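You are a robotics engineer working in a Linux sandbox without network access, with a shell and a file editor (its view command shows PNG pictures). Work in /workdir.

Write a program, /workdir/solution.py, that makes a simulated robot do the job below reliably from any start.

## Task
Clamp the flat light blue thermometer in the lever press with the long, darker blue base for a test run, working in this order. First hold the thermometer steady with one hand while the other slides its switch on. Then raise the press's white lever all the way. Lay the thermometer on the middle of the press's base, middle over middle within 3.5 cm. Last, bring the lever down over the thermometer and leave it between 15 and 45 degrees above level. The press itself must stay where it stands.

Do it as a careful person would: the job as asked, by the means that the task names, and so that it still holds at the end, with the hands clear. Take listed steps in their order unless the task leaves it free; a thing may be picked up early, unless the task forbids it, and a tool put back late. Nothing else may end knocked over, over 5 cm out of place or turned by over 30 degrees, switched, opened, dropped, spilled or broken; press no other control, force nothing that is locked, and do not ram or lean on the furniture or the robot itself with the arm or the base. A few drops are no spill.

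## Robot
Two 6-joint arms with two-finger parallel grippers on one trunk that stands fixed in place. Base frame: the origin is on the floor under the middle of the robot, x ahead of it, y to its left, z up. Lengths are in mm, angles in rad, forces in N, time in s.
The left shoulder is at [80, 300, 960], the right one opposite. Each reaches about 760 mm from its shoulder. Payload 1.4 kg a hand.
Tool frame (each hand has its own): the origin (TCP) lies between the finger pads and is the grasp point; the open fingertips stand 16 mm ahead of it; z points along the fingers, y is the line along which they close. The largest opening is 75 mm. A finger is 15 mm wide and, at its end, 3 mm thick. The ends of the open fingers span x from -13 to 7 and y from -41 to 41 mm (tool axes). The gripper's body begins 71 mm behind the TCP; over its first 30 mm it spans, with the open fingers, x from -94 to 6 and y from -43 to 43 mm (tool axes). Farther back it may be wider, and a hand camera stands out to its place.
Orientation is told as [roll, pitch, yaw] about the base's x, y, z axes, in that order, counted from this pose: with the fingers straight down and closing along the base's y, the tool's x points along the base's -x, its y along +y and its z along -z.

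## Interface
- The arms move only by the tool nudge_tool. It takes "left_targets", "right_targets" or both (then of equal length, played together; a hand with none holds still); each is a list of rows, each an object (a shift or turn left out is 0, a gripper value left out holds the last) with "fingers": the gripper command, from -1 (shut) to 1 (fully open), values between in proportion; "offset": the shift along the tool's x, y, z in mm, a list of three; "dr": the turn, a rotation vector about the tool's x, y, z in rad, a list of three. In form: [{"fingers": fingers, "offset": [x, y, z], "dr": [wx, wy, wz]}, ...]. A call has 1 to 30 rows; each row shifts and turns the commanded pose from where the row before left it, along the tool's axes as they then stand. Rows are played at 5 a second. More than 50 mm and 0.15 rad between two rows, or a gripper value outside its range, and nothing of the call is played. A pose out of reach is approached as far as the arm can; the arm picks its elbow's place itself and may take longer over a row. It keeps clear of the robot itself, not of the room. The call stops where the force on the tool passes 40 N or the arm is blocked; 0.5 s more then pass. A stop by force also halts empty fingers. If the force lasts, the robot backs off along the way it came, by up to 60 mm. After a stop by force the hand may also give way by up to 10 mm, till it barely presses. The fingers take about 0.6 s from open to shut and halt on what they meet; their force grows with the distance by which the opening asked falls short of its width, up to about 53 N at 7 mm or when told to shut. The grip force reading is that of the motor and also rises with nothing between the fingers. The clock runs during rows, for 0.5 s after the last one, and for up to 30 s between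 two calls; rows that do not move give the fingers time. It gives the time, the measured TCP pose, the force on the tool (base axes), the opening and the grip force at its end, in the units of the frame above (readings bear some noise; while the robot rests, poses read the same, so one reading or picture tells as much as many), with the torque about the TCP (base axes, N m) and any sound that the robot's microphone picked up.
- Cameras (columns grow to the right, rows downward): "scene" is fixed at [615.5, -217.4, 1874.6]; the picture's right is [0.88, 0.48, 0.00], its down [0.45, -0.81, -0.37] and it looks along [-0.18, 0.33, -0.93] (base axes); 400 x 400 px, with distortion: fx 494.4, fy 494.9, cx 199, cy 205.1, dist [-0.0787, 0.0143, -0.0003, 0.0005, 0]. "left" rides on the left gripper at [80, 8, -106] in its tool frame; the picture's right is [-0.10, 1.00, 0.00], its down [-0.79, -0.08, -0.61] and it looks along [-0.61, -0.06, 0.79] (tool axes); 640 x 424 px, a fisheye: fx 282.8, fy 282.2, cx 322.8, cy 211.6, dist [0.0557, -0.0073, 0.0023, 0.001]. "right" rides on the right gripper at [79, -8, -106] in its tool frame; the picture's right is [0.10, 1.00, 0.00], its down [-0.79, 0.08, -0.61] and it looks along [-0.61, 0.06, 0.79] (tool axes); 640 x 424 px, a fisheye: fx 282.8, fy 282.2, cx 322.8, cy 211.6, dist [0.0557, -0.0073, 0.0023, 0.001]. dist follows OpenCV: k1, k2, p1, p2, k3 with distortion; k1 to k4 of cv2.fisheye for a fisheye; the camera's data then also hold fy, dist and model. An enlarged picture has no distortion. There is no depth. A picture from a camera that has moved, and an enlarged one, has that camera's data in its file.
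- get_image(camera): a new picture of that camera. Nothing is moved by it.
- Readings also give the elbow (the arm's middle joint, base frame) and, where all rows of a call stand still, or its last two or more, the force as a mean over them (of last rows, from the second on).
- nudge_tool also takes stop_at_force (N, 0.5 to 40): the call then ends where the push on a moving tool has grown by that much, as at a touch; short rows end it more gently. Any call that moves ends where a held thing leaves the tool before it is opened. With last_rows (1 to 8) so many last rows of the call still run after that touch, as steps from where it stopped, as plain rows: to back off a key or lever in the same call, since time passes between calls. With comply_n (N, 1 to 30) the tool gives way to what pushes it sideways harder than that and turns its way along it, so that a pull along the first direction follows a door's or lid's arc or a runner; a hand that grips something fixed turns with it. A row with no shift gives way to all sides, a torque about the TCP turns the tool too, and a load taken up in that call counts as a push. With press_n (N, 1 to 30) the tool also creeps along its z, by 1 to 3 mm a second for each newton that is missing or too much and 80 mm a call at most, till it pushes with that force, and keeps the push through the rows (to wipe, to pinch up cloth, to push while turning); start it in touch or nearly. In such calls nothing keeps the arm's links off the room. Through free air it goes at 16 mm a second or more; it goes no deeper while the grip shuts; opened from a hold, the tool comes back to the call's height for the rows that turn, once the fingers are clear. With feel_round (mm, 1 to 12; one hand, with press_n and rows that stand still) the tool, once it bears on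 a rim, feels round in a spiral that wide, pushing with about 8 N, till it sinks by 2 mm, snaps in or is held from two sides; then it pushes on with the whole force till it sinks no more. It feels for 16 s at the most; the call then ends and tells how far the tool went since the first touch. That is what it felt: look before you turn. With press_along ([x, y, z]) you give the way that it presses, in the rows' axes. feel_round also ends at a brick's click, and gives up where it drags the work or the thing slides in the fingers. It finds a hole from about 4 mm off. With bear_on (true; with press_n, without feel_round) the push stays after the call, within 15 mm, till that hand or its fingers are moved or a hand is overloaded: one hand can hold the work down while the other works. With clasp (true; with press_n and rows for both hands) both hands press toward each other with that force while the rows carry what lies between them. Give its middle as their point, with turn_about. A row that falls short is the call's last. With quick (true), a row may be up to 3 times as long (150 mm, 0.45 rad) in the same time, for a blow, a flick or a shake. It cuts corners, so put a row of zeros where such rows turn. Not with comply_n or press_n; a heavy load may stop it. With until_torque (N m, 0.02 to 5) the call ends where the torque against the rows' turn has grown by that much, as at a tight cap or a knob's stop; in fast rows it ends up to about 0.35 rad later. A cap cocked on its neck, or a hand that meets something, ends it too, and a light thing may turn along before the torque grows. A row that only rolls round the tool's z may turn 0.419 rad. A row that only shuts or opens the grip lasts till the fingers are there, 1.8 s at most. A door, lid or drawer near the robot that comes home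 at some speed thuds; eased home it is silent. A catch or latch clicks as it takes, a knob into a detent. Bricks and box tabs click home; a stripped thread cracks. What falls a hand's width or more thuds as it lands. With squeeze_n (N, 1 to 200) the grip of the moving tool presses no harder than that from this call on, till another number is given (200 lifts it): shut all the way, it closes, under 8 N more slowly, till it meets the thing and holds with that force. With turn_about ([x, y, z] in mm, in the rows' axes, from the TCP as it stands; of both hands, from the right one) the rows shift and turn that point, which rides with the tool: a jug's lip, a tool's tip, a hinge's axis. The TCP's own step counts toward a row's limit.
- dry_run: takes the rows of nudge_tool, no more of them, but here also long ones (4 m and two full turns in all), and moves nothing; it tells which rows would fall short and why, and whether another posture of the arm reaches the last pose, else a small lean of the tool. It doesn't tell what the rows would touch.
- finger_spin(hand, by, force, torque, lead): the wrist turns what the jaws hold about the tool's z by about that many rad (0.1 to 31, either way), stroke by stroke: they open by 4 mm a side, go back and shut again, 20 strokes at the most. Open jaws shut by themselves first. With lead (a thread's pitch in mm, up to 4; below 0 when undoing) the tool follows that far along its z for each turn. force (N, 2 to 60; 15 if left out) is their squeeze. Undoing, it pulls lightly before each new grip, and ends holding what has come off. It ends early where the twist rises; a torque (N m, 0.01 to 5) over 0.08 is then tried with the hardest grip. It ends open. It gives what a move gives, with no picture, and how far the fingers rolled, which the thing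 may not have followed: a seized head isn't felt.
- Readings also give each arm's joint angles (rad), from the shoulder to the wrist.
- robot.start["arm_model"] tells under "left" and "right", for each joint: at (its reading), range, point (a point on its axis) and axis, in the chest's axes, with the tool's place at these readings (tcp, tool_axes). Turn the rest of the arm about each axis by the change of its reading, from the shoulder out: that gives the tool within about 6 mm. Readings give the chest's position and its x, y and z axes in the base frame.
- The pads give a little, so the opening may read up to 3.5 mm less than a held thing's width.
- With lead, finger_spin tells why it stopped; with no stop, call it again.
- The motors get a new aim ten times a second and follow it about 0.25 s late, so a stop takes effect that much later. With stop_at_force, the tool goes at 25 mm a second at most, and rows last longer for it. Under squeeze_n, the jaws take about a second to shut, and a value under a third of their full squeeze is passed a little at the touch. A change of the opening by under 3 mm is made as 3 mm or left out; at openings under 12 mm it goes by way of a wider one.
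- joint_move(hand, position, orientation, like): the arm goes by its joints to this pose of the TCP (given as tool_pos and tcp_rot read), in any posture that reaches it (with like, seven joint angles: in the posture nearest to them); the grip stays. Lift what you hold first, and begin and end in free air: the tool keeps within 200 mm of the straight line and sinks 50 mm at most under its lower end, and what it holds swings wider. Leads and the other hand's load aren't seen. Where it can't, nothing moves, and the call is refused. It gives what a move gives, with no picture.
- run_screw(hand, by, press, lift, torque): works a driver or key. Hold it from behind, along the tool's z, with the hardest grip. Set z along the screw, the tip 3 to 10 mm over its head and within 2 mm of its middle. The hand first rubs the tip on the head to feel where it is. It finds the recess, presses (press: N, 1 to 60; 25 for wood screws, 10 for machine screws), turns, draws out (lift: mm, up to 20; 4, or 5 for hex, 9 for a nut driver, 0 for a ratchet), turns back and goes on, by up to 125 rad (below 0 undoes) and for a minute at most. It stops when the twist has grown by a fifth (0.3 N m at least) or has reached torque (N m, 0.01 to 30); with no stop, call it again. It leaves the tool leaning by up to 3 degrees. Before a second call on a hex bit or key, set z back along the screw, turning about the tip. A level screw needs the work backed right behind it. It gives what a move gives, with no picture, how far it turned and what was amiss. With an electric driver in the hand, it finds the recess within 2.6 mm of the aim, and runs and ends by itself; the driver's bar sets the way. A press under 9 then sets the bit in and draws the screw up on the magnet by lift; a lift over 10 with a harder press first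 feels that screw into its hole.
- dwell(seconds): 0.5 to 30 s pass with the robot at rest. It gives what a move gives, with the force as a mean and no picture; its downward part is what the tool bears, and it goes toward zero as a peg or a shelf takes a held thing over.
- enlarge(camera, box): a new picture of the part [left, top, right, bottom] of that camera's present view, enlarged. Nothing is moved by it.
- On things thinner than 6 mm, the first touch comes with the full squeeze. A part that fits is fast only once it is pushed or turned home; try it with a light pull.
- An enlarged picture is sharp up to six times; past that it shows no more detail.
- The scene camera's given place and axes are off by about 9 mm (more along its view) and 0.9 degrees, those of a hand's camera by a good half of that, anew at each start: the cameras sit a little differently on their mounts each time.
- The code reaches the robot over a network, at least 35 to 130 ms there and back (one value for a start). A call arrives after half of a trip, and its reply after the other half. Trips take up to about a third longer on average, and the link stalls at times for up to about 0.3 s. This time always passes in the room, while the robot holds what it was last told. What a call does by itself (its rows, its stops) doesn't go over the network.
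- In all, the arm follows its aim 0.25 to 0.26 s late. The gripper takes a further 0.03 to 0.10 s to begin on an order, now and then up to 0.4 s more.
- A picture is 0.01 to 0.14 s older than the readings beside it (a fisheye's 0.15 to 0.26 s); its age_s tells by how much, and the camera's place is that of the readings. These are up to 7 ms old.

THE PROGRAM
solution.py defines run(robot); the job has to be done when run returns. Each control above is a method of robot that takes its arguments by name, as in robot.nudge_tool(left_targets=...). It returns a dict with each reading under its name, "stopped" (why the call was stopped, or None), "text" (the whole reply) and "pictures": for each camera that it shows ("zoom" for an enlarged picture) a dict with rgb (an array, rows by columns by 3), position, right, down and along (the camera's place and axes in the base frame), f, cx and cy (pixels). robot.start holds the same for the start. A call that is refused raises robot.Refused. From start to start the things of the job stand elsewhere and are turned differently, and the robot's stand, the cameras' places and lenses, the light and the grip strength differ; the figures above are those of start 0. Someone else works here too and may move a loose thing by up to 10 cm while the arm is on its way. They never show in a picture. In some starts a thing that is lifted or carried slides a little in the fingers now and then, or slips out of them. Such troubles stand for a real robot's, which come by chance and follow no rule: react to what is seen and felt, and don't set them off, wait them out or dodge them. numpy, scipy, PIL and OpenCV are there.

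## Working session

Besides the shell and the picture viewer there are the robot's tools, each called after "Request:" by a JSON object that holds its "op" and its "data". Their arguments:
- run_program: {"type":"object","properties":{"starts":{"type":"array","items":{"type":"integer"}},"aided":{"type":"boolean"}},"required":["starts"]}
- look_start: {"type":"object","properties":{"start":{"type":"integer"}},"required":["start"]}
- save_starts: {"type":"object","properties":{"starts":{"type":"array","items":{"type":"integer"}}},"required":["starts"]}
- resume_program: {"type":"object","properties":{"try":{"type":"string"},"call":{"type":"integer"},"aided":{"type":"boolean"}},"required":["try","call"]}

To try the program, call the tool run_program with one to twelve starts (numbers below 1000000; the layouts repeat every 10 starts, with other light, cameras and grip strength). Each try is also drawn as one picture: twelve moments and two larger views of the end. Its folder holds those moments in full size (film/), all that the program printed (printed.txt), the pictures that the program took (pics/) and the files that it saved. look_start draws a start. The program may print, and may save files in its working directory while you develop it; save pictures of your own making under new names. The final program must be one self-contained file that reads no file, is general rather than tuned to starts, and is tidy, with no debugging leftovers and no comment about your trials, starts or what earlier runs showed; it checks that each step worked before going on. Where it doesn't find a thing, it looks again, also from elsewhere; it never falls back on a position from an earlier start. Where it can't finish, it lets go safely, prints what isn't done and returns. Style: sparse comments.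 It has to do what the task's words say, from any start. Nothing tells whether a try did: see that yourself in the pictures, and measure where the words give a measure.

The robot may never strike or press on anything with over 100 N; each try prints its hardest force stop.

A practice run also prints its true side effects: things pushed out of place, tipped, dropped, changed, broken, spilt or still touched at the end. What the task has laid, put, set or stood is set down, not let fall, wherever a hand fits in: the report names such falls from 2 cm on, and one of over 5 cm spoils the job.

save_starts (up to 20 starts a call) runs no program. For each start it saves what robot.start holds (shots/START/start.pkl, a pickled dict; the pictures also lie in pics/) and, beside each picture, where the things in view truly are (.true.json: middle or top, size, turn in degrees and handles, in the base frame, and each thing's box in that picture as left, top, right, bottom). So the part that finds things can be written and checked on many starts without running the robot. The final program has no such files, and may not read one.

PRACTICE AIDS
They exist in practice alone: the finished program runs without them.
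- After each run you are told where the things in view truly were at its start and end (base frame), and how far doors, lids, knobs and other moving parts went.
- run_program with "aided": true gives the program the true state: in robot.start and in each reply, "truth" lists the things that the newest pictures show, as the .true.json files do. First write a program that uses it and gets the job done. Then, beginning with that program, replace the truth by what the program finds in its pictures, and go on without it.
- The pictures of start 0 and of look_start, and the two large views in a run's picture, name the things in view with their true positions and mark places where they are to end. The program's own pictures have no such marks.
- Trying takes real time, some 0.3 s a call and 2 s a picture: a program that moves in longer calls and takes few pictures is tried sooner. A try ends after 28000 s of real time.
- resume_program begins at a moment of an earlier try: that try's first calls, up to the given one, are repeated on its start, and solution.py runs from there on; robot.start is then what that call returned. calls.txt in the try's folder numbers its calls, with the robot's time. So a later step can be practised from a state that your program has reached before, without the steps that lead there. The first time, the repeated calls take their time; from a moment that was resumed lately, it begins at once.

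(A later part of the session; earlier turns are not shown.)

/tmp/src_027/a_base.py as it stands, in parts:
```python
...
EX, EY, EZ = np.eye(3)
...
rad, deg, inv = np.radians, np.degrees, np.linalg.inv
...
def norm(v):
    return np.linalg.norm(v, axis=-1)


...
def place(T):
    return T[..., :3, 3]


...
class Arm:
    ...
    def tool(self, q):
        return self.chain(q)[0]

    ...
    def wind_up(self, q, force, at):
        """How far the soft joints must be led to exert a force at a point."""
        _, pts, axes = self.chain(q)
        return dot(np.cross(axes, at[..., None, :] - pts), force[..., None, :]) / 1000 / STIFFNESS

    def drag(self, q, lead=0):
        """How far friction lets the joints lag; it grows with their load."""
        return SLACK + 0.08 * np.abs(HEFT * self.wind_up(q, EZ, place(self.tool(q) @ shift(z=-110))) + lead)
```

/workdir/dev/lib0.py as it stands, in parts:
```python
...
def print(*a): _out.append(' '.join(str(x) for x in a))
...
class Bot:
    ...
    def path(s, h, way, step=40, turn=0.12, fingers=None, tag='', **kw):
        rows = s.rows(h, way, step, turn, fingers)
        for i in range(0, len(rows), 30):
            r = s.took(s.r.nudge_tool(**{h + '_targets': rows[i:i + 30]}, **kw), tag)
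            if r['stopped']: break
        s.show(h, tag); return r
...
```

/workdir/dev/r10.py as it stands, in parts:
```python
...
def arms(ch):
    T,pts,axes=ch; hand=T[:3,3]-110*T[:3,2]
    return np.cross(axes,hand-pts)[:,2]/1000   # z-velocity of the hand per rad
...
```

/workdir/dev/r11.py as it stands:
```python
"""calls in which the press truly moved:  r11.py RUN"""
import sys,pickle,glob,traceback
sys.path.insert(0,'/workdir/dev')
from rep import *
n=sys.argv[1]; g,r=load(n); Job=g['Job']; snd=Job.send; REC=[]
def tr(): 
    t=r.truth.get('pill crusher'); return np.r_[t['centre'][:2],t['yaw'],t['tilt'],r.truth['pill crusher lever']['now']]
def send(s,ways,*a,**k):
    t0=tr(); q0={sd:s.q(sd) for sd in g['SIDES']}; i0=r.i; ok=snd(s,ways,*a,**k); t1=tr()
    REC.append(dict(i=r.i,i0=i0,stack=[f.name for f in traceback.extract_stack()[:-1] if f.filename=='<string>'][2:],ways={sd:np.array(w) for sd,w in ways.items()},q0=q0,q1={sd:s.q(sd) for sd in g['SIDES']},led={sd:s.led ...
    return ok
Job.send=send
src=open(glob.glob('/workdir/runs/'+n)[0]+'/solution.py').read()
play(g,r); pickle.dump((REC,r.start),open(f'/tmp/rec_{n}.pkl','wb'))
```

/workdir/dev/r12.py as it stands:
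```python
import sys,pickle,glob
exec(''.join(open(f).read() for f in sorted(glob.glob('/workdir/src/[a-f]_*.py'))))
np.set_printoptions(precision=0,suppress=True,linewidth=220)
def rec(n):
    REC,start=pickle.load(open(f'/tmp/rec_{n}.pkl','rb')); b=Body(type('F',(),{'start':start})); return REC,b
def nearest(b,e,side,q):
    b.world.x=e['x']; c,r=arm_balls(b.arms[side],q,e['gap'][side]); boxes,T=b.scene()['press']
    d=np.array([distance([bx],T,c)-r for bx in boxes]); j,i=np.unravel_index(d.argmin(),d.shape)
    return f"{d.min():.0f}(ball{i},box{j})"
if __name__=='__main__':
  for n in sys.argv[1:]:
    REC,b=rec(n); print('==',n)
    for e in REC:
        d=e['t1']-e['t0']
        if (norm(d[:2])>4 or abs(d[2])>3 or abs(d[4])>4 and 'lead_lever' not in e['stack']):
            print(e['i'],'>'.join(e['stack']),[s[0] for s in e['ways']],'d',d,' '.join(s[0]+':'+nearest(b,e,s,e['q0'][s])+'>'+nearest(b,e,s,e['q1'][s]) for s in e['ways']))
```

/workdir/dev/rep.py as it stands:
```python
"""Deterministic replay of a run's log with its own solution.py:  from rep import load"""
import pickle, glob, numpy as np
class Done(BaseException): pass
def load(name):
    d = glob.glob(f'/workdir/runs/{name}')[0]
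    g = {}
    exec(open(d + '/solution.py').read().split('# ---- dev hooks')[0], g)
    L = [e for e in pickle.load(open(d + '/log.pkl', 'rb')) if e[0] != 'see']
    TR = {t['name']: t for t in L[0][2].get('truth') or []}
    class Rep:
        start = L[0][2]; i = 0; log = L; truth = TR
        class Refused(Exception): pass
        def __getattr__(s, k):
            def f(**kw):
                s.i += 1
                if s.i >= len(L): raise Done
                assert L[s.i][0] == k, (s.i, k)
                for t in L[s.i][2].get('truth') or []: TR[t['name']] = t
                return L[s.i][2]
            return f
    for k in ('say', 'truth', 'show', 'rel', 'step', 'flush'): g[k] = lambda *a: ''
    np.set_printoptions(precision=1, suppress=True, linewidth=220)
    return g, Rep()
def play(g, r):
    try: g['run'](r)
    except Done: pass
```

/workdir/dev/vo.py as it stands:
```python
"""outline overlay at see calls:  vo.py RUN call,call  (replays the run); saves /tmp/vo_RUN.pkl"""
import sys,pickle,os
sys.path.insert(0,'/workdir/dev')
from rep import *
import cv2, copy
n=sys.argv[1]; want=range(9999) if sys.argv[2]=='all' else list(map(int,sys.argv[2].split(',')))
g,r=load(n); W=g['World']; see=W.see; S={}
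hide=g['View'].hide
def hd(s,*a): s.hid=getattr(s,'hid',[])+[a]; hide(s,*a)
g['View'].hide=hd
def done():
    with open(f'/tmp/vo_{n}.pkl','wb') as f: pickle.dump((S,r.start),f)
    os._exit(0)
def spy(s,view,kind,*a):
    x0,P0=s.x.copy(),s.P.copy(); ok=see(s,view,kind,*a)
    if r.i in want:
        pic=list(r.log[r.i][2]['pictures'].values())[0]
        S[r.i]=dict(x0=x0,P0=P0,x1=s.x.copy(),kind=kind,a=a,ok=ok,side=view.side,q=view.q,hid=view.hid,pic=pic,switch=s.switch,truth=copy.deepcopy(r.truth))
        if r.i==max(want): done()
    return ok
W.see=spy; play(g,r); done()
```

```bash
cd /workdir; python dev/st.py 028 | cut -c1-150; grep -h FAILED runs/028*/out.txt | cut -d'|' -f1 | sort | uniq -c; sed -n 16,42p runs/028_start233/out.txt | cut -c1-140
```

```text
028/230 1>11r l25 h20 a4.9 s1 W20- sl0 at -80,-9 eff 16/18/29 to 14 tilt 0 d -0,-2,-1  
028/230 15>43r l20 h18 a6.0 s10 W18- sl40 at -70,1 eff 13/13/23 to 42 tilt 1 d 1,10,8  
028/230 42>70l l17 h20 a3.7 s21 W26+ sl0 at -82,1 eff 12/12/18 to 70 tilt 0 d 0,0,0  
028/230 71>80l l23 h20 a1.6 s32 W26+ sl0 at -83,-13 eff 0/13/13 to 79 tilt 0 d 0,0,0  
028/230 78>60r l15 h18 a2.0 s15 W18+ sl33 at -56,-4 eff 11/12/15 to 61 tilt 0 d -1,1,0  
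028/230 62>52r l19 h22 a2.0 s21 W18+ sl22 at -45,-13 eff 0/10/21 to 53 tilt 0 d -0,2,1  
028/230 53>32r l19 h30 a3.3 s13 W18+ sl33 FAILED the left hand did not get to the press 
028/230 53>32r l26 h30 a4.8 s18 W18+ sl22 at -56,-21 eff 11/12/26 to 33 tilt 0 d -0,2,1  
028/231 0>30r l24 h12 a4.0 s21 W12- sl25 at -42,-12 eff 11/13/25 to 29 tilt 1 d -1,0,0  
028/231 29>49r l12 h10 a3.5 s31 W12- sl40 at -69,-5 eff 10/10/14 to 49 tilt 0 d 3,-1,-3  
028/231 48>80l l10 h20 a3.1 s20 W26+ sl0 at -70,-5 eff 8/9/9 to 81 tilt 0 d 1,-0,0  
028/231 80>61l l11 h12 a1.7 s35 W32- sl22 at -59,-19 eff 7/7/12 to 62 tilt 0 d -1,0,0  
028/231 63>32r l17 h14 a2.7 s29 W12- sl33 FAILED the right hand did not get to the press 
028/231 63>32r l17 h14 a3.9 s29 W12- sl33 FAILED the right hand did not get to the press 
028/231 63>42r l18 h14 a2.2 s7 W12- sl33 at -76,-20 eff 9/10/18 to 43 tilt 0 d -0,-1,-1  
028/231 43>32r l23 h30 a1.5 s46 W12- sl33 at -75,-22 eff 12/13/23 to 31 tilt 0 d 1,-0,0  
028/232 0>30r l19 h18 a3.1 s11 W18- sl25 at -50,6 eff 11/13/21 to 30 tilt 0 d -1,1,0  
028/232 28>49r l27 h14 a2.3 s13 W16+ sl0 at -82,6 eff 11/14/29 to 49 tilt 0 d 0,-1,0  
028/232 48>80r l27 h14 a2.0 s21 W18+ sl0 at -70,19 eff 10/11/10 to 82 tilt 0 d 4,1,1  
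028/232 80>51r l19 h16 a1.0 s34 W18+ sl33 at -58,4 eff 9/10/20 to 52 tilt 0 d -1,-2,-1  
028/232 53>32r l28 h22 a1.2 s39 W20- sl22 at -58,19 eff 10/11/29 to 33 tilt 0 d 0,-0,0  
028/234 0>20l l18 h22 a1.4 s0 W30- sl0 at -83,3 eff 16/16/20 to 19 tilt 0 d 0,0,0  
028/234 20>30r l24 h22 a4.0 s5 W24- sl25 at -70,-9 eff 22/24/29 to 33 tilt 0 d 0,0,-1 !! 
028/234 34>52l l24 h24 a3.3 s5 W28+ sl0 at -69,-6 eff 15/18/26 to 52 tilt 0 d 1,-0,0  
028/234 51>80l l24 h20 a2.2 s17 W28+ sl0 at -82,-5 eff 14/16/14 to 81 tilt 0 d 0,0,0  
028/234 80>61l l19 h22 a1.6 s29 W28+ sl33 FAILED the holding hand did not see the press 
028/234 80>51l l17 h16 a2.7 s12 W30- sl33 at -56,19 eff 14/15/19 to 52 tilt 0 d 0,0,0  
028/234 51>32r l22 h30 a2.7 s19 W14- sl33 at -78,9 eff 15/16/22 to 32 tilt 0 d 0,0,0  
028/234 32>42r l22 h16 a3.3 s20 W22- sl25 at -59,-16 eff 18/18/26 to 42 tilt 0 d 0,0,0  
028/234 42>80l l18 h18 a2.9 s15 W24+ sl0 at -70,-13 eff 14/17/15 to 81 tilt 0 d 1,1,0  
028/234 80>70l l19 h22 a2.2 s22 W28+ sl33 at -61,10 eff 16/16/20 to 70 tilt 0 d 0,0,0  
028/234 69>51l l17 h18 a2.1 s46 W30- sl22 at -60,18 eff 14/15/19 to 51 tilt 0 d 0,0,0  
028/234 50>32r l28 h22 a2.3 s12 W14+ sl10 at 37,-8 eff 14/16/28 to 33 tilt 0 d 0,0,0  
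028/235 0>20r l16 h16 a2.3 s11 W20- sl25 at -19,15 eff 9/11/18 to 19 tilt 0 d 0,-0,0  
028/235 22>41r l16 h14 a2.1 s20 W20- sl25 at -19,15 eff 10/11/17 to 40 tilt 0 d 0,1,0  
028/235 42>80r l22 h12 a2.3 s28 W16+ sl0 FAILED the right hand did not get to the press 
028/235 42>80r l15 h12 a3.0 s18 W16+ sl25 at -69,12 eff 9/12/10 to 82 tilt 0 d 11,-3,0  
028/235 80>70r l25 h16 a1.2 s6 W18+ sl33 FAILED the right hand did not get to the press 
028/235 80>61r l21 h18 a1.8 s20 W20+ sl33 at -58,22 eff 9/9/22 to 61 tilt 0 d -0,-1,0  
028/235 60>32r l17 h22 a1.6 s30 W18- sl33 at -74,14 eff 8/9/18 to 33 tilt 0 d 0,-0,0  
028/236 0>40r l25 h22 a4.1 s1 W28- sl25 at -55,-0 eff 8/10/25 to 40 tilt 0 d -0,-1,0  
028/236 40>80r l17 h18 a2.1 s17 W24+ sl0 at -82,-1 eff 6/7/8 to 82 tilt 0 d -0,-1,0 !! 
028/236 80>32r l15 h14 a1.7 s10 W28- sl33 at -72,10 eff 9/9/15 to 33 tilt 0 d 0,0,0  
028/237 0>40r l25 h22 a3.9 s17 W28- sl25 at -38,-7 eff 10/10/26 to 40 tilt 0 d 0,0,0  
028/237 40>80r l19 h16 a2.8 s16 W22+ sl0 at -56,-23 eff 8/9/9 to 81 tilt 0 d 1,-0,-1  
028/237 80>32r l15 h14 a2.1 s10 W26- sl33 FAILED the holding hand found no footing on the ba
028/237 80>32r l15 h14 a2.9 s19 W30- sl33 at -72,4 eff 10/10/16 to 32 tilt 0 d 0,0,0  
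028/238 0>30r l17 h18 a3.1 s6 W20- sl25 at -55,-9 eff 7/8/19 to 29 tilt 0 d -1,-1,-1  
028/238 28>38r l13 h18 a1.7 s15 W22- sl25 at -66,-2 eff 6/7/12 to 38 tilt 0 d 1,-1,0  
028/238 37>80r l17 h14 a2.3 s21 W18+ sl0 at -80,-2 eff 6/7/7 to 81 tilt 0 d 2,-4,-2  
028/238 80>32r l15 h12 a1.8 s8 W22- sl33 at -72,21 eff 6/7/16 to 33 tilt 0 d 0,-1,-1 !! 
028/239 0>10l l21 h22 a3.4 s22 W30- sl25 at -24,11 eff 18/18/24 to 11 tilt 0 d 0,0,0  
028/239 12>32r l27 h24 a1.7 s1 W26- sl25 at -55,-0 eff 12/12/29 to 31 tilt 0 d 0,0,0  
028/239 31>80r l23 h18 a2.8 s23 W24+ sl0 at -69,-14 eff 10/11/11 to 81 tilt 0 d 1,-0,-2  
028/239 80>51r l21 h22 a2.4 s34 W28+ sl33 at -55,-11 eff 11/12/22 to 52 tilt 0 d 1,-1,0  
028/239 52>32r l29 h24 a1.5 s22 W22- sl22 at -54,29 eff 9/10/29 to 33 tilt 0 d 0,0,0  
      1 FAILED the holding hand did not see the press 
      1 FAILED the holding hand found no footing on the base 
      1 FAILED the left hand did not get to the press 
      4 FAILED the right hand did not get to the press 
      3 FAILED the thermometer no longer lies as planned 
     14 FAILED the thermometer was not where the fingers went 
  see 15 scene therm True (0.89, 116) moved [ 0.2 -0.1 -0.5] [ 0. -0.  0.] at [ 569.7 -109.7  879.8] -0.0 j0.0
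  see 15 scene therm True (0.89, 117) moved [ 0.2 -0.1 -0.6] [ 0. -0.  0.] at [ 569.7 -109.7  879.8] -0.1 j0.0
SURVEY |T th 559 -109 891 y-90 t0 sw0.0 pr 555 36 910 y13 t0 L-0.0
LEG right (-8,-1,21 p-30 r9-) [ 496.7 -198.   879.8] -80.0
  see 18 right therm True (0.74, 106) moved [ 4.5  0.1 -0.7] [ 0.1 -0.3  0.2] at [ 572.9 -110.3  879.5] 0.1 j0.0
  see 18 right therm True (0.73, 104) moved [ 4.5  0.1 -0.6] [ 0.  -0.5  0.1] at [ 570.7 -110.3  878.8] 0.1 j0.0
  see 20 right therm True (0.74, 106) moved [-2.2 -2.5 -0.8] [-0.1 -0.  -0.6] at [ 568.1 -112.7  879. ] -0.5 j0.0
  see 20 right therm True (0.7, 100) moved [-2.2 -2.5 -0.8] [-0.2  0.1 -0.4] at [ 568.3 -110.7  882. ] -0.1 j0.0
  see 28 right therm True (0.75, 92) moved [-1.7  2.  -0.6] [ 0.1 -0.1  0.1] at [ 566.  -108.9  882.4] -0.0 j0.0
  see 28 right therm True (0.71, 87) moved [-1.5  2.1 -0.6] [ 0.2 -0.   0.1] at [ 567.3 -110.5  883.8] -0.1 j0.1
  straddle right [ 6.9 -0.4  4.2] 
  grasp 46.1 |T th 559 -110 891 y-90 t0 sw0.0 pr 555 36 910 y13 t0 L-0.0
  see 32 right therm True (0.74, 82) moved [-5.4  1.5 -2.6] [ 0.1 -0.5 -0.3] at [ 491.4 -191.3  893.6] -80.1 j0.1
  see 32 right therm True (0.71, 78) moved [-5.5  1.5 -2.6] [-0.1 -0.5 -0.3] at [ 491.4 -191.3  893.6] -80.1 j0.1
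  hover 45.8 (-2,-3,23 p-30 r8-) |T th 483 -184 900 y-170 t1 sw-0.0 pr 555 36 910 y13 t0 L-0.0
  see 41 right therm True (0.73, 104) moved [ 0.2 -0.2  1. ] [-0.7 -0.8 -0.8] at [ 497.6 -196.1  883.5] -80.9 j0.1
  see 41 right therm True (0.71, 102) moved [ 0.3 -0.2  1. ] [-1.  -1.  -0.8] at [ 494.5 -199.2  884.7] -80.7 j0.1
  down [ 0.2 -0.2  0.9] |T th 488 -192 891 y-171 t0 sw0.0 pr 555 36 910 y13 t0 L-0.0
SWITCH right (41,-1,21 p30 r9+) (-44,-12,29 p-48 r17-)
  see 44 right therm True (0.71, 100) moved [-6.1 -1.8 -3.3] [-0.9 -0.2 -0.2] at [ 495.2 -192.4  883.8] -80.9 j0.1
  see 44 right therm True (0.75, 105) moved [-5.9 -1.9 -4. ] [-0.3  0.8 -0. ] at [ 498.2 -197.3  883.8] -81.0 j0.1
  see 46 right therm False (0.51, 72) moved [-0.  0. -0.] [ 0. -0. -0.] at [ 498.2 -197.3  882.4] -81.0 j0.1
  see 54 right therm False (0.55, 72) moved [ 0. -0.  0.] [ 0. -0.  0.] at [ 498.2 -197.3  882.4] -81.0 j0.1
  straddle right [1.5 1.9 6.3] 
  grasp 45.8 |T th 486 -191 891 y-172 t0 sw0.0 pr 555 36 910 y13 t0 L-0.0
  see 58 left therm True (0.75, 79) moved [ 2.5 -0.7  6.4] [ 0.9 -1.2 -0.6] at [ 494.7 -195.3  881.7] -81.5 j0.1
  see 58 left therm True (0.76, 79) moved [ 3.3 -0.5  4.9] [ 1.1 -0.6 -0.5] at [ 498.3 -196.9  885.3] -81.1 j0.1
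```

```bash
cd /workdir; export OMP_NUM_THREADS=1; (python dev/r11.py 028_start234; python dev/r11.py 028_start235) & (python dev/r11.py 028_start238; python dev/r11.py 028_start232); wait; python dev/r12.py 028_start234 028_start238 028_start232 028_start235 | cut -c1-200; sed -n 43,56p runs/028_start233/out.txt | cut -c1-140; tail -22 runs/028_start233/out.txt | cut -c1-110
```

```text
== 028_start234
248 lay>move_thermometer>follow ['r'] d [41. 14.  3.  0. -0.] r:96(ball37,box2)>11(ball0,box0)
== 028_start238
242 lay>move_thermometer>follow ['l'] d [15. 18.  1.  0. -0.] l:95(ball15,box0)>9(ball0,box0)
== 028_start232
238 lay>move_thermometer>follow ['l'] d [ 0. 10.  3.  0. -0.] l:38(ball51,box0)>12(ball19,box0)
== 028_start235
FAILED the thermometer no longer lies as planned |T th 486 -190 891 y-172 t0 sw0.0 pr 555 36 910 y13 t0 L-0.0
  see 66 scene press True (0.95, 202) moved [ 0.  -0.   0.1] [-0. -0. -0.] at [563.8  36.5 882.9] 13.3 j-0.0
  see 66 scene press True (0.96, 204) moved [ 0.  -0.   0.1] [-0. -0. -0.] at [563.8  36.5 882.9] 13.3 j-0.0
  see 66 scene press True (0.96, 204) moved [-0.  -0.   0.1] [-0. -0. -0.] at [563.8  36.5 882.9] 13.3 j-0.1
  see 67 scene therm True (0.95, 126) moved [-6.8 -2.4  0. ] [ 0. -0. -1.] at [ 494.9 -190.5  882.8] -82.1 j-0.1
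  see 67 scene therm True (0.92, 122) moved [-6.7 -2.1 -3.3] [-0.4  1.  -0.8] at [ 495.7 -191.1  882.4] -81.3 j-0.1
SWITCH right (42,-1,19 p45 r7+) (-41,-13,30 p-32 r21-)
  see 69 right therm False (0.37, 46) moved [ 0. -0.  0.] [-0. -0. -0.] at [ 495.7 -191.1  883.1] -81.3 j-0.1
FAILED the thermometer was not where the fingers went |T th 486 -190 891 y-172 t0 sw0.0 pr 555 36 910 y13 t0 L-0.0
  see 73 scene press True (0.96, 203) moved [-0.  0.  0.] [-0. -0.  0.] at [562.   36.7 883.1] 13.9 j-0.1
  see 73 scene press True (0.93, 198) moved [-0. -0.  0.] [-0.  0. -0.] at [562.   36.7 883.1] 13.9 j-0.1
  see 73 scene press True (0.94, 200) moved [-0.  0.  0.] [-0. -0. -0.] at [562.   36.7 883.1] 13.9 j-0.1
  see 74 scene therm True (0.95, 126) moved [-0.2 -0.2  0. ] [-0.  -0.  -0.2] at [ 495.4 -190.9  883.1] -81.5 j-0.1
  see 74 scene therm True (0.94, 124) moved [-0.  -0.1  0.2] [ 0.  -0.1 -0.1] at [ 495.6 -191.2  882.7] -81.4 j-0.1
  see 123 scene press True (0.96, 204) moved [0. 0. 0.] [-0. -0.  0.] at [561.6  36.3 883.8] 13.9 j0.0
  see 123 scene press True (0.96, 204) moved [-0.  0.  0.] [-0. -0.  0.] at [561.6  36.3 883.8] 13.9 j0.0
  see 124 scene therm True (0.93, 123) moved [-0.2 -0.2 -0. ] [ 0.  -0.   0.1] at [ 495.1 -191.4  883.8] -81.4
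  see 124 scene therm True (0.94, 124) moved [ 0.  0. -0.] [ 0. -0. -0.] at [ 495.4 -191.7  883.2] -81.5 j0.0
SWITCH right (42,-1,19 p45 r7+) (-41,-13,30 p-32 r21-)
  see 126 right therm False (0.45, 39) moved [-0. -0.  0.] [0. 0. 0.] at [ 495.4 -191.7  883.9] -81.5 j0.0
FAILED the thermometer was not where the fingers went |T th 486 -190 891 y-172 t0 sw0.0 pr 555 36 910 y13 t0 L
  see 130 scene press True (0.96, 203) moved [0. 0. 0.] [-0. -0.  0.] at [561.5  36.3 883.9] 13.9 j0.0
  see 130 scene press True (0.96, 203) moved [0. 0. 0.] [-0. -0.  0.] at [561.5  36.2 883.9] 13.9 j0.0
  see 130 scene press True (0.96, 203) moved [-0. -0.  0.] [-0. -0.  0.] at [561.5  36.3 883.9] 13.9 j0.0
  see 131 scene therm True (0.94, 124) moved [-0.3 -0.2 -0. ] [ 0.  -0.   0.1] at [ 495.1 -191.4  883.9] -81.4
  see 131 scene therm True (0.93, 123) moved [-0.  0. -0.] [ 0. -0. -0.] at [ 495.3 -191.7  883.2] -81.5 j0.0
SWITCH right (42,-1,19 p45 r7+) (-42,-13,30 p-38 r20-)
  see 133 right therm False (0.46, 41) moved [ 0. -0.  0.] [-0. -0. -0.] at [ 495.3 -191.7  883.9] -81.5 j0.0
FAILED the thermometer was not where the fingers went |T th 486 -190 891 y-172 t0 sw0.0 pr 555 36 910 y13 t0 L
  see 137 scene press True (0.96, 203) moved [ 0. -0. -0.] [-0. -0. -0.] at [561.5  36.2 883.9] 13.9 j0.0
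  see 137 scene press True (0.96, 203) moved [ 0. -0. -0.] [-0. -0. -0.] at [561.5  36.2 883.9] 13.9 j0.0
  see 137 scene press True (0.96, 203) moved [ 0. -0. -0.] [-0. -0. -0.] at [561.5  36.2 883.9] 13.9 j0.0
  see 138 scene therm True (0.92, 122) moved [-0.3 -0.2  0. ] [ 0.  -0.   0.1] at [ 495.1 -191.4  883.9] -81.4
  see 138 scene therm True (0.93, 123) moved [-0. -0.  0.] [ 0. -0.  0.] at [ 495.3 -191.7  883.2] -81.5 j0.0
FINAL |T th 486 -190 891 y-172 t0 sw0.0 pr 555 36 910 y13 t0 L-0.0
real 650.07 cpu 93.11
```

```bash
cd /workdir; export OMP_NUM_THREADS=1; for s in 234 238 232; do grep -E "^LEG|hover|down|grasp|straddle" runs/028_start$s/out.txt | cut -c1-130 | tail -$([ $s = 234 ] && echo 15 || echo 5); echo; done; python dev/vo.py 028_start233 46,54,69,63,61,60,58; python dev/vo2.py 028_start233 46,69,54,58; python - <<'E'
import cv2
im=cv2.imread('/tmp/a.png'); cv2.imwrite('/tmp/a.png',cv2.resize(im,None,fx=.75,fy=.75,interpolation=cv2.INTER_AREA))
E
```

```text
  hover 43.6 (-5,0,19 p-15 r-1-) |T th 449 -158 899 y-171 t1 sw-0.0 pr 488 40 910 y-72 t0 L-0.0
  down [-0.5 -1.5 -1. ] |T th 452 -160 891 y-170 t0 sw0.0 pr 488 40 910 y-72 t0 L-0.0
  straddle right [ 0.8 -0.3  0.2] 
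  grasp 43.6 |T th 451 -160 891 y-171 t0 sw0.0 pr 488 40 910 y-72 t0 L-0.0
  straddle left [1.4 0.9 0.9] 
LEG right (41,0,18 p30 r0+) [490.9  60.2 891. ] -171.07
  straddle right [-1.  -0.9  0.1] 
  grasp 43.6 |T th 450 -160 891 y-173 t0 sw13.0 pr 487 38 910 y-72 t0 L80.0
  hover 43.6 (42,1,18 p29 r-1+) |T th 470 54 910 y97 t2 sw13.0 pr 528 52 910 y-69 t0 L79.8
  down [ 6.5 -1.9  0.9] |T th 473 57 903 y99 t12 sw13.0 pr 528 52 910 y-69 t0 L79.8
LEG left (24,0,18 p30 r0+) [528.6  79.9 891.7] 171.97
  straddle left [ 0.6 -0.7  0.6] 
  grasp 43.6 |T th 473 54 903 y99 t12 sw13.0 pr 529 51 910 y-69 t0 L79.9
  hover 43.6 (24,0,18 p30 r0+) |T th 521 74 917 y81 t1 sw13.0 pr 529 51 910 y-69 t0 L79.9
  down [ 5.6 -1.4  0.9] |T th 517 73 905 y82 t0 sw13.0 pr 529 51 910 y-69 t0 L79.9

LEG left (-39,0,16 p-45 r0-) [592.9  73.4 898.4] -58.03
  straddle left [ 0.9 -0.2  1.1] 
  grasp 43.6 |T th 545 -171 891 y-131 t0 sw13.0 pr 614 76 910 y32 t0 L79.9
  hover 43.6 (-39,0,16 p-45 r0-) |T th 600 71 913 y-148 t2 sw13.0 pr 629 94 910 y33 t0 L79.8
  down [0.2 0.1 6.5] |T th 616 69 905 y-147 t0 sw13.0 pr 629 94 910 y33 t0 L79.7

LEG left (41,0,18 p30 r0+) [490.5 162.2 895.9] -124.29
  straddle left [-0.5 -1.   2.2] 
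  grasp 43.7 |T th 479 -47 891 y6 t0 sw13.0 pr 487 165 910 y135 t0 L79.9
  hover 43.7 (41,0,18 p30 r0+) |T th 492 144 912 y144 t3 sw13.0 pr 487 175 910 y138 t0 L79.8
  down [-0.9  1.9  1.4] |T th 498 146 905 y144 t0 sw13.0 pr 487 175 910 y138 t0 L79.8
```

View /tmp/a.png

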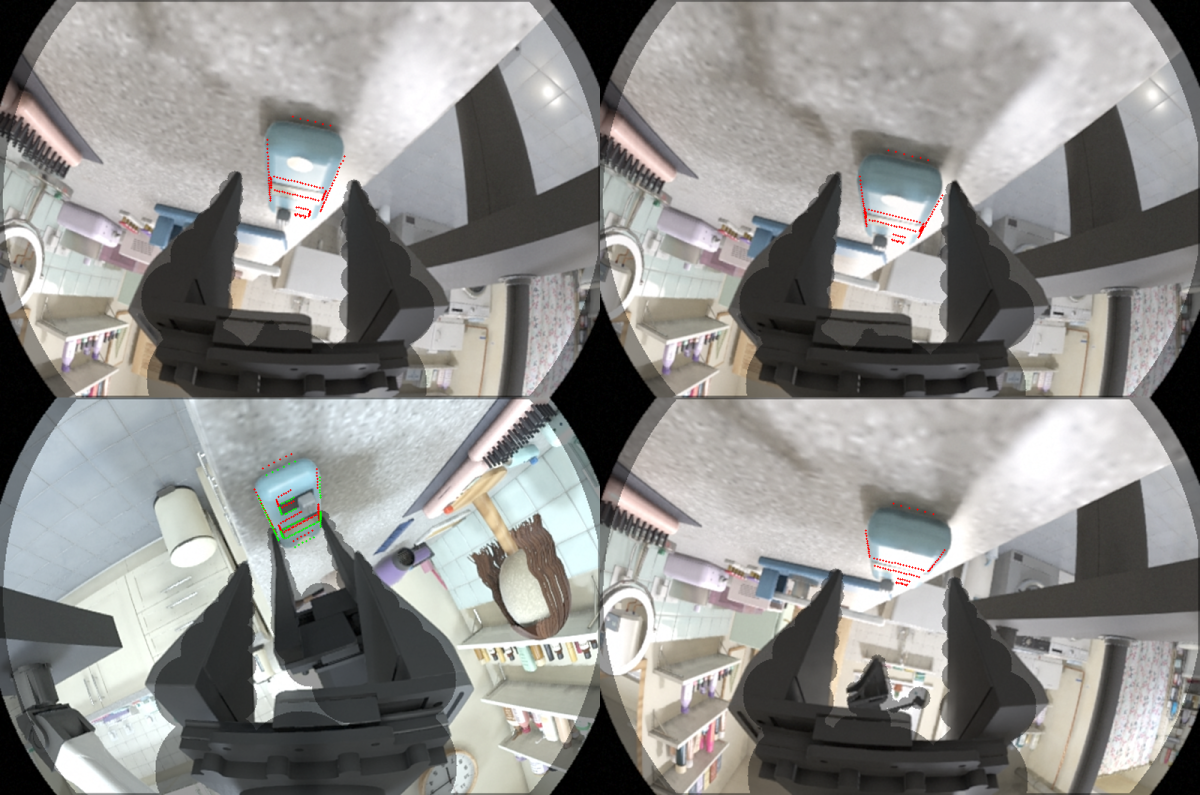

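```bash
cd /workdir; export OMP_NUM_THREADS=1; cat > /tmp/t.py <<'E'
import sys; sys.path.insert(0,'/workdir/dev')
from r12 import *
np.set_printoptions(precision=1)
for n in ('028_start234','028_start238','028_start232','028_start235','027_start200','027_start210'):
    REC,b=rec(n)
    for e in REC:
        if e['stack'][-2:]==['move_thermometer','follow']:
            (s,way),=e['ways'].items(); a=b.arms[s]; q=e['q1'][s]
            lag=e['led'][s]-q; dr=a.drag(q); sg=np.clip((way[-2]-way[-3])/rad(1),-1,1)
            print(n[-3:],e['i'],s[0],'dz %.1f'%(a.tool(q)[2,3]-a.tool(way[-2])[2,3]),'lag',deg(lag)[1:4],'drag',deg(dr)[1:4],'dir',sg[1:4],'per N',deg(a.wind_up(q,EZ,place(a.tool(q))))[1:4],'len %.0f'%norm(np.diff(place(a.tool(way)),axis=0)).sum())
E
python /tmp/t.py
```

```text
234 26 r dz -6.8 lag [-0.8 -0.3  0. ] drag [0.8 0.5 0.3] dir [-0.   0.   0.9] per N [-0.3 -0.2  0.1] len 69
234 248 r dz -5.5 lag [ 0.6 -1.   0.1] drag [0.9 0.5 0.3] dir [ 1. -1.  1.] per N [-0.4 -0.2 -0.4] len 270
234 449 l dz -2.3 lag [ 0.5 -0.9 -0.3] drag [0.8 0.5 0.4] dir [ 0.7 -1.   0.3] per N [-0.3 -0.2 -0.4] len 72
238 41 r dz -5.3 lag [ 0.4 -0.8  0.2] drag [0.9 0.5 0.3] dir [ 0.9 -1.   1. ] per N [-0.3 -0.2 -0.1] len 77
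238 224 r dz -8.6 lag [-0.4 -1.  -0.3] drag [0.8 0.5 0.3] dir [ 0.1 -0.1 -0.2] per N [-0.3 -0.2 -0.2] len 20
238 242 l dz -6.7 lag [-0.1 -0.6 -0.3] drag [0.9 0.6 0.4] dir [ 0.3 -0.6  1. ] per N [-0.4 -0.3 -0.6] len 256
232 30 r dz -7.6 lag [-0.9 -0.4  0.2] drag [0.7 0.5 0.3] dir [-0.3  0.4  0.1] per N [-0.3 -0.2 -0.1] len 45
232 208 r dz -3.4 lag [ 0.7 -1.7  1.2] drag [0.8 0.5 0.3] dir [ 0.4 -0.7  0.6] per N [-0.3 -0.2 -0.1] len 67
232 238 l dz -3.4 lag [ 0.7 -0.9  0.3] drag [0.8 0.5 0.3] dir [ 1. -1.  1.] per N [-0.3 -0.2 -0. ] len 141
235 30 r dz -8.6 lag [-0.7 -0.8  0.3] drag [0.8 0.5 0.3] dir [ 0.1 -0.1  0.8] per N [-0.3 -0.2  0. ] len 69
235 225 r dz -1.6 lag [ 1.  -1.8  0.4] drag [0.9 0.5 0.4] dir [ 0.2 -0.4 -0.2] per N [-0.3 -0.2 -0.2] len 136
235 247 l dz -8.5 lag [-0.7 -0.2 -0.5] drag [0.8 0.5 0.3] dir [ 0.1 -0.2  0.8] per N [-0.3 -0.2 -0.3] len 194
200 38 r dz -0.8 lag [ 0.8 -1.1  0.5] drag [0.8 0.5 0.3] dir [ 0.3 -0.5  1. ] per N [-0.3 -0.2 -0.1] len 115
200 295 l dz -6.9 lag [ 0.  -0.  -0.4] drag [0.9 0.5 0.3] dir [ 1. -1.  1.] per N [-0.4 -0.2 -0.2] len 311
210 28 l dz -7.3 lag [ 0.6 -0.9 -0.4] drag [0.9 0.6 0.4] dir [ 1. -1.  1.] per N [-0.4 -0.2 -0.6] len 79
210 201 l dz -7.1 lag [-0.  -0.1 -0.3] drag [0.9 0.5 0.4] dir [ 1. -1.  1.] per N [-0.4 -0.2 -0.3] len 249
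```

```bash
cd /workdir; awk '/^STROKE 5[01].*/{c++} c>=2' runs/028_start234/out.txt | grep -E "END|therm|STROKE" | head -12 | cut -c1-150; grep -h -B5 "did not get\|no footing" runs/028_start23[0157]/out.txt | grep -E "miss|see|hold |STROKE" | sed 's/ at \[.*//; s/|T.*//' | cut -c1-130; grep -h "!!" runs/028*/out.txt | cut -c1-200
```

```text
STROKE 51.35 [32r l22 h30 a2.7 s19 W14- sl33] gz [ 1.  -0.1  0.2] hz [-0.2  0.8 -0.6]
  see 353 scene therm True (0.96, 127) moved [-0.4  0.6 -1. ] [-0.3  0.3  0.5] at [483.8  65.3 888.1] -169.8 j31.9
  see 353 scene therm True (0.95, 126) moved [-0.2  0.7 -0.2] [-0.1  0.   0.2] at [483.5  65.1 888.9] -169.9 j31.9
  END 31.91 |T th 473 56 903 y100 t12 sw13.0 pr 528 52 910 y-69 t0 L31.9
  see 354 scene therm True (0.94, 124) moved [-0.2 -0.2 -0.9] [-0.2  0.2  0.3] at [483.8  65.4 888.1] -169.8 j31.9
  see 354 scene therm True (0.94, 124) moved [-0.1 -0.  -0.2] [-0.   0.   0.1] at [483.6  65.1 888.7] -169.8 j31.9
STROKE 31.91 [42r l22 h16 a3.3 s20 W22- sl25] [80l l18 h18 a2.8 s21 W24+ sl0] gz [ 1.  -0.1  0.2] hz [ 0.4  0.7 -0.6]
  see 388 scene therm True (0.95, 125) moved [ 0.7  1.3 -0.9] [-0.2 -0.  -0.2] at [483.1  63.6 888. ] -170.2 j41.6
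  see 388 scene therm True (0.92, 122) moved [0.8 1.5 0.1] [ 0.  -0.  -0.2] at [482.8  63.4 889. ] -170.0 j41.6
  END 41.6 |T th 473 54 903 y99 t12 sw13.0 pr 528 52 910 y-69 t0 L41.6
STROKE 41.6 [80l l18 h18 a2.9 s15 W24+ sl0] gz [-0.3  0.5 -0.8] hz [ 0.4 -0.1 -0.9]
  see 438 scene therm True (0.93, 123) moved [-0.   0.4 -0.6] [-0.2 -0.1 -0.3] at [483.   62.7 888.7] -170.6 j80.0
  see 376 left press True (0.96, 77) moved [ 4.6  1.7 -0.6] [ 0.  -0.4  0.2]
  see 378 left press True (0.96, 63) moved [ 0.8 -1.6 -0.5] [-0.1 -0.1 -0.2]
  miss [ 0.1 -1.4  5.4] [ 0.1  0.5 -0.3  0.2  0.3  0.2]
  see 387 right press True (0.77, 41) moved [ -2.8  -4.9 -10.1] [-1.2  0.8  0. ]
STROKE 63.34 [32r l17 h14 a2.7 s29 W12- sl33] gz [0.9 0.3 0.4] hz [-0.6  0.6 -0.5]
  see 299 right press True (0.82, 61) moved [ -2.2  -7.4 -13.3] [-1.4 -0.8  0.5]
  see 301 right press False (0.0, 0) moved [0. 0. 0.] [0. 0. 0.]
  miss [-5.2 10.9 21.4] [-0.1  3.   2.   5.5  0.5  0.5]
STROKE 63.25 [32r l17 h14 a3.9 s29 W12- sl33] gz [0.9 0.3 0.4] hz [-0.6  0.6 -0.5]
  see 314 right press True (0.82, 55) moved [ 0.9  0.  -0.3] [-0.1  0.  -0.2]
  see 316 right press False (0.0, 0) moved [-0. -0. -0.] [-0. -0. -0.]
  miss [-1.3  1.8  6.7] [ 0.1 -0.3  0.8  2.8 -0.   0.5]
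STROKE 41.62 [80r l22 h12 a2.3 s28 W16+ sl0] gz [-0.3 -0.5 -0.8] hz [ 0.3 -0.5 -0.8]
  see 151 right press True (0.8, 122) moved [-1.  -1.2 -0.6] [-0.2  0.2  0.1]
  see 153 right press True (0.66, 95) moved [-0.7  0.3 -0.2] [-0.1  0.1  0.1]
  miss [ 1.5 -3.3  4.9] [ 0.1  0.9 -1.3  0.5  0.4  0.1]
STROKE 79.99 [70r l25 h16 a1.2 s6 W18+ sl33] [32r l17 h14 a1.9 s20 W20- sl33] gz [ 0.3 -0.2 -0.9] hz [ 0.1 -0.5 -0.8]
  see 259 right press True (0.92, 60) moved [-1.9  0.   7.6] [-0.  -0.6 -0.6]
  see 261 right press True (0.96, 49) moved [-1.9 -0.9  1.4] [ 0.  -0.  -0.2]
  miss [ 2.4 -4.   5. ] [ 0.   0.8 -0.6 -0.1  0.1 -0. ]
STROKE 79.68 [32r l15 h14 a2.1 s10 W26- sl33] gz [ 0. -1. -0.] hz [ 0.4  0.6 -0.7]
  see 263 right press True (0.74, 151) moved [0.5 0.9 0.4] [ 0.4  0.4 -0. ]
  see 265 right press True (0.74, 149) moved [1.3 0.1 0.8] [-0.1 -0.2  0. ]
  hold [-72.5  13.   14.9 -72.5  10.9   5.5] [0.3, 1.3, 25.1] 
  !! 156 ['right hand out of reach, approached as far as the arm can: row 2 (row 2: the arm would meet the other arm; short by 5.0 mm and 0.0 rad)']
  !! 159 ['right hand out of reach, approached as far as the arm can: row 3 (row 3: joint 4 at its end (1 is at the shoulder); short by 8.0 mm and 0.0 rad)']
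  !! 135 ["right hand out of reach, approached as far as the arm can: row 1 (row 1: the arm can't take that pose from this posture; short by 0.0 mm and 0.087 rad)"]
  !! 293 ['left hand out of reach, approached as far as the arm can: row 5 (row 5: joint 4 at its end (1 is at the shoulder); short by 12.0 mm and 0.0 rad)']
```

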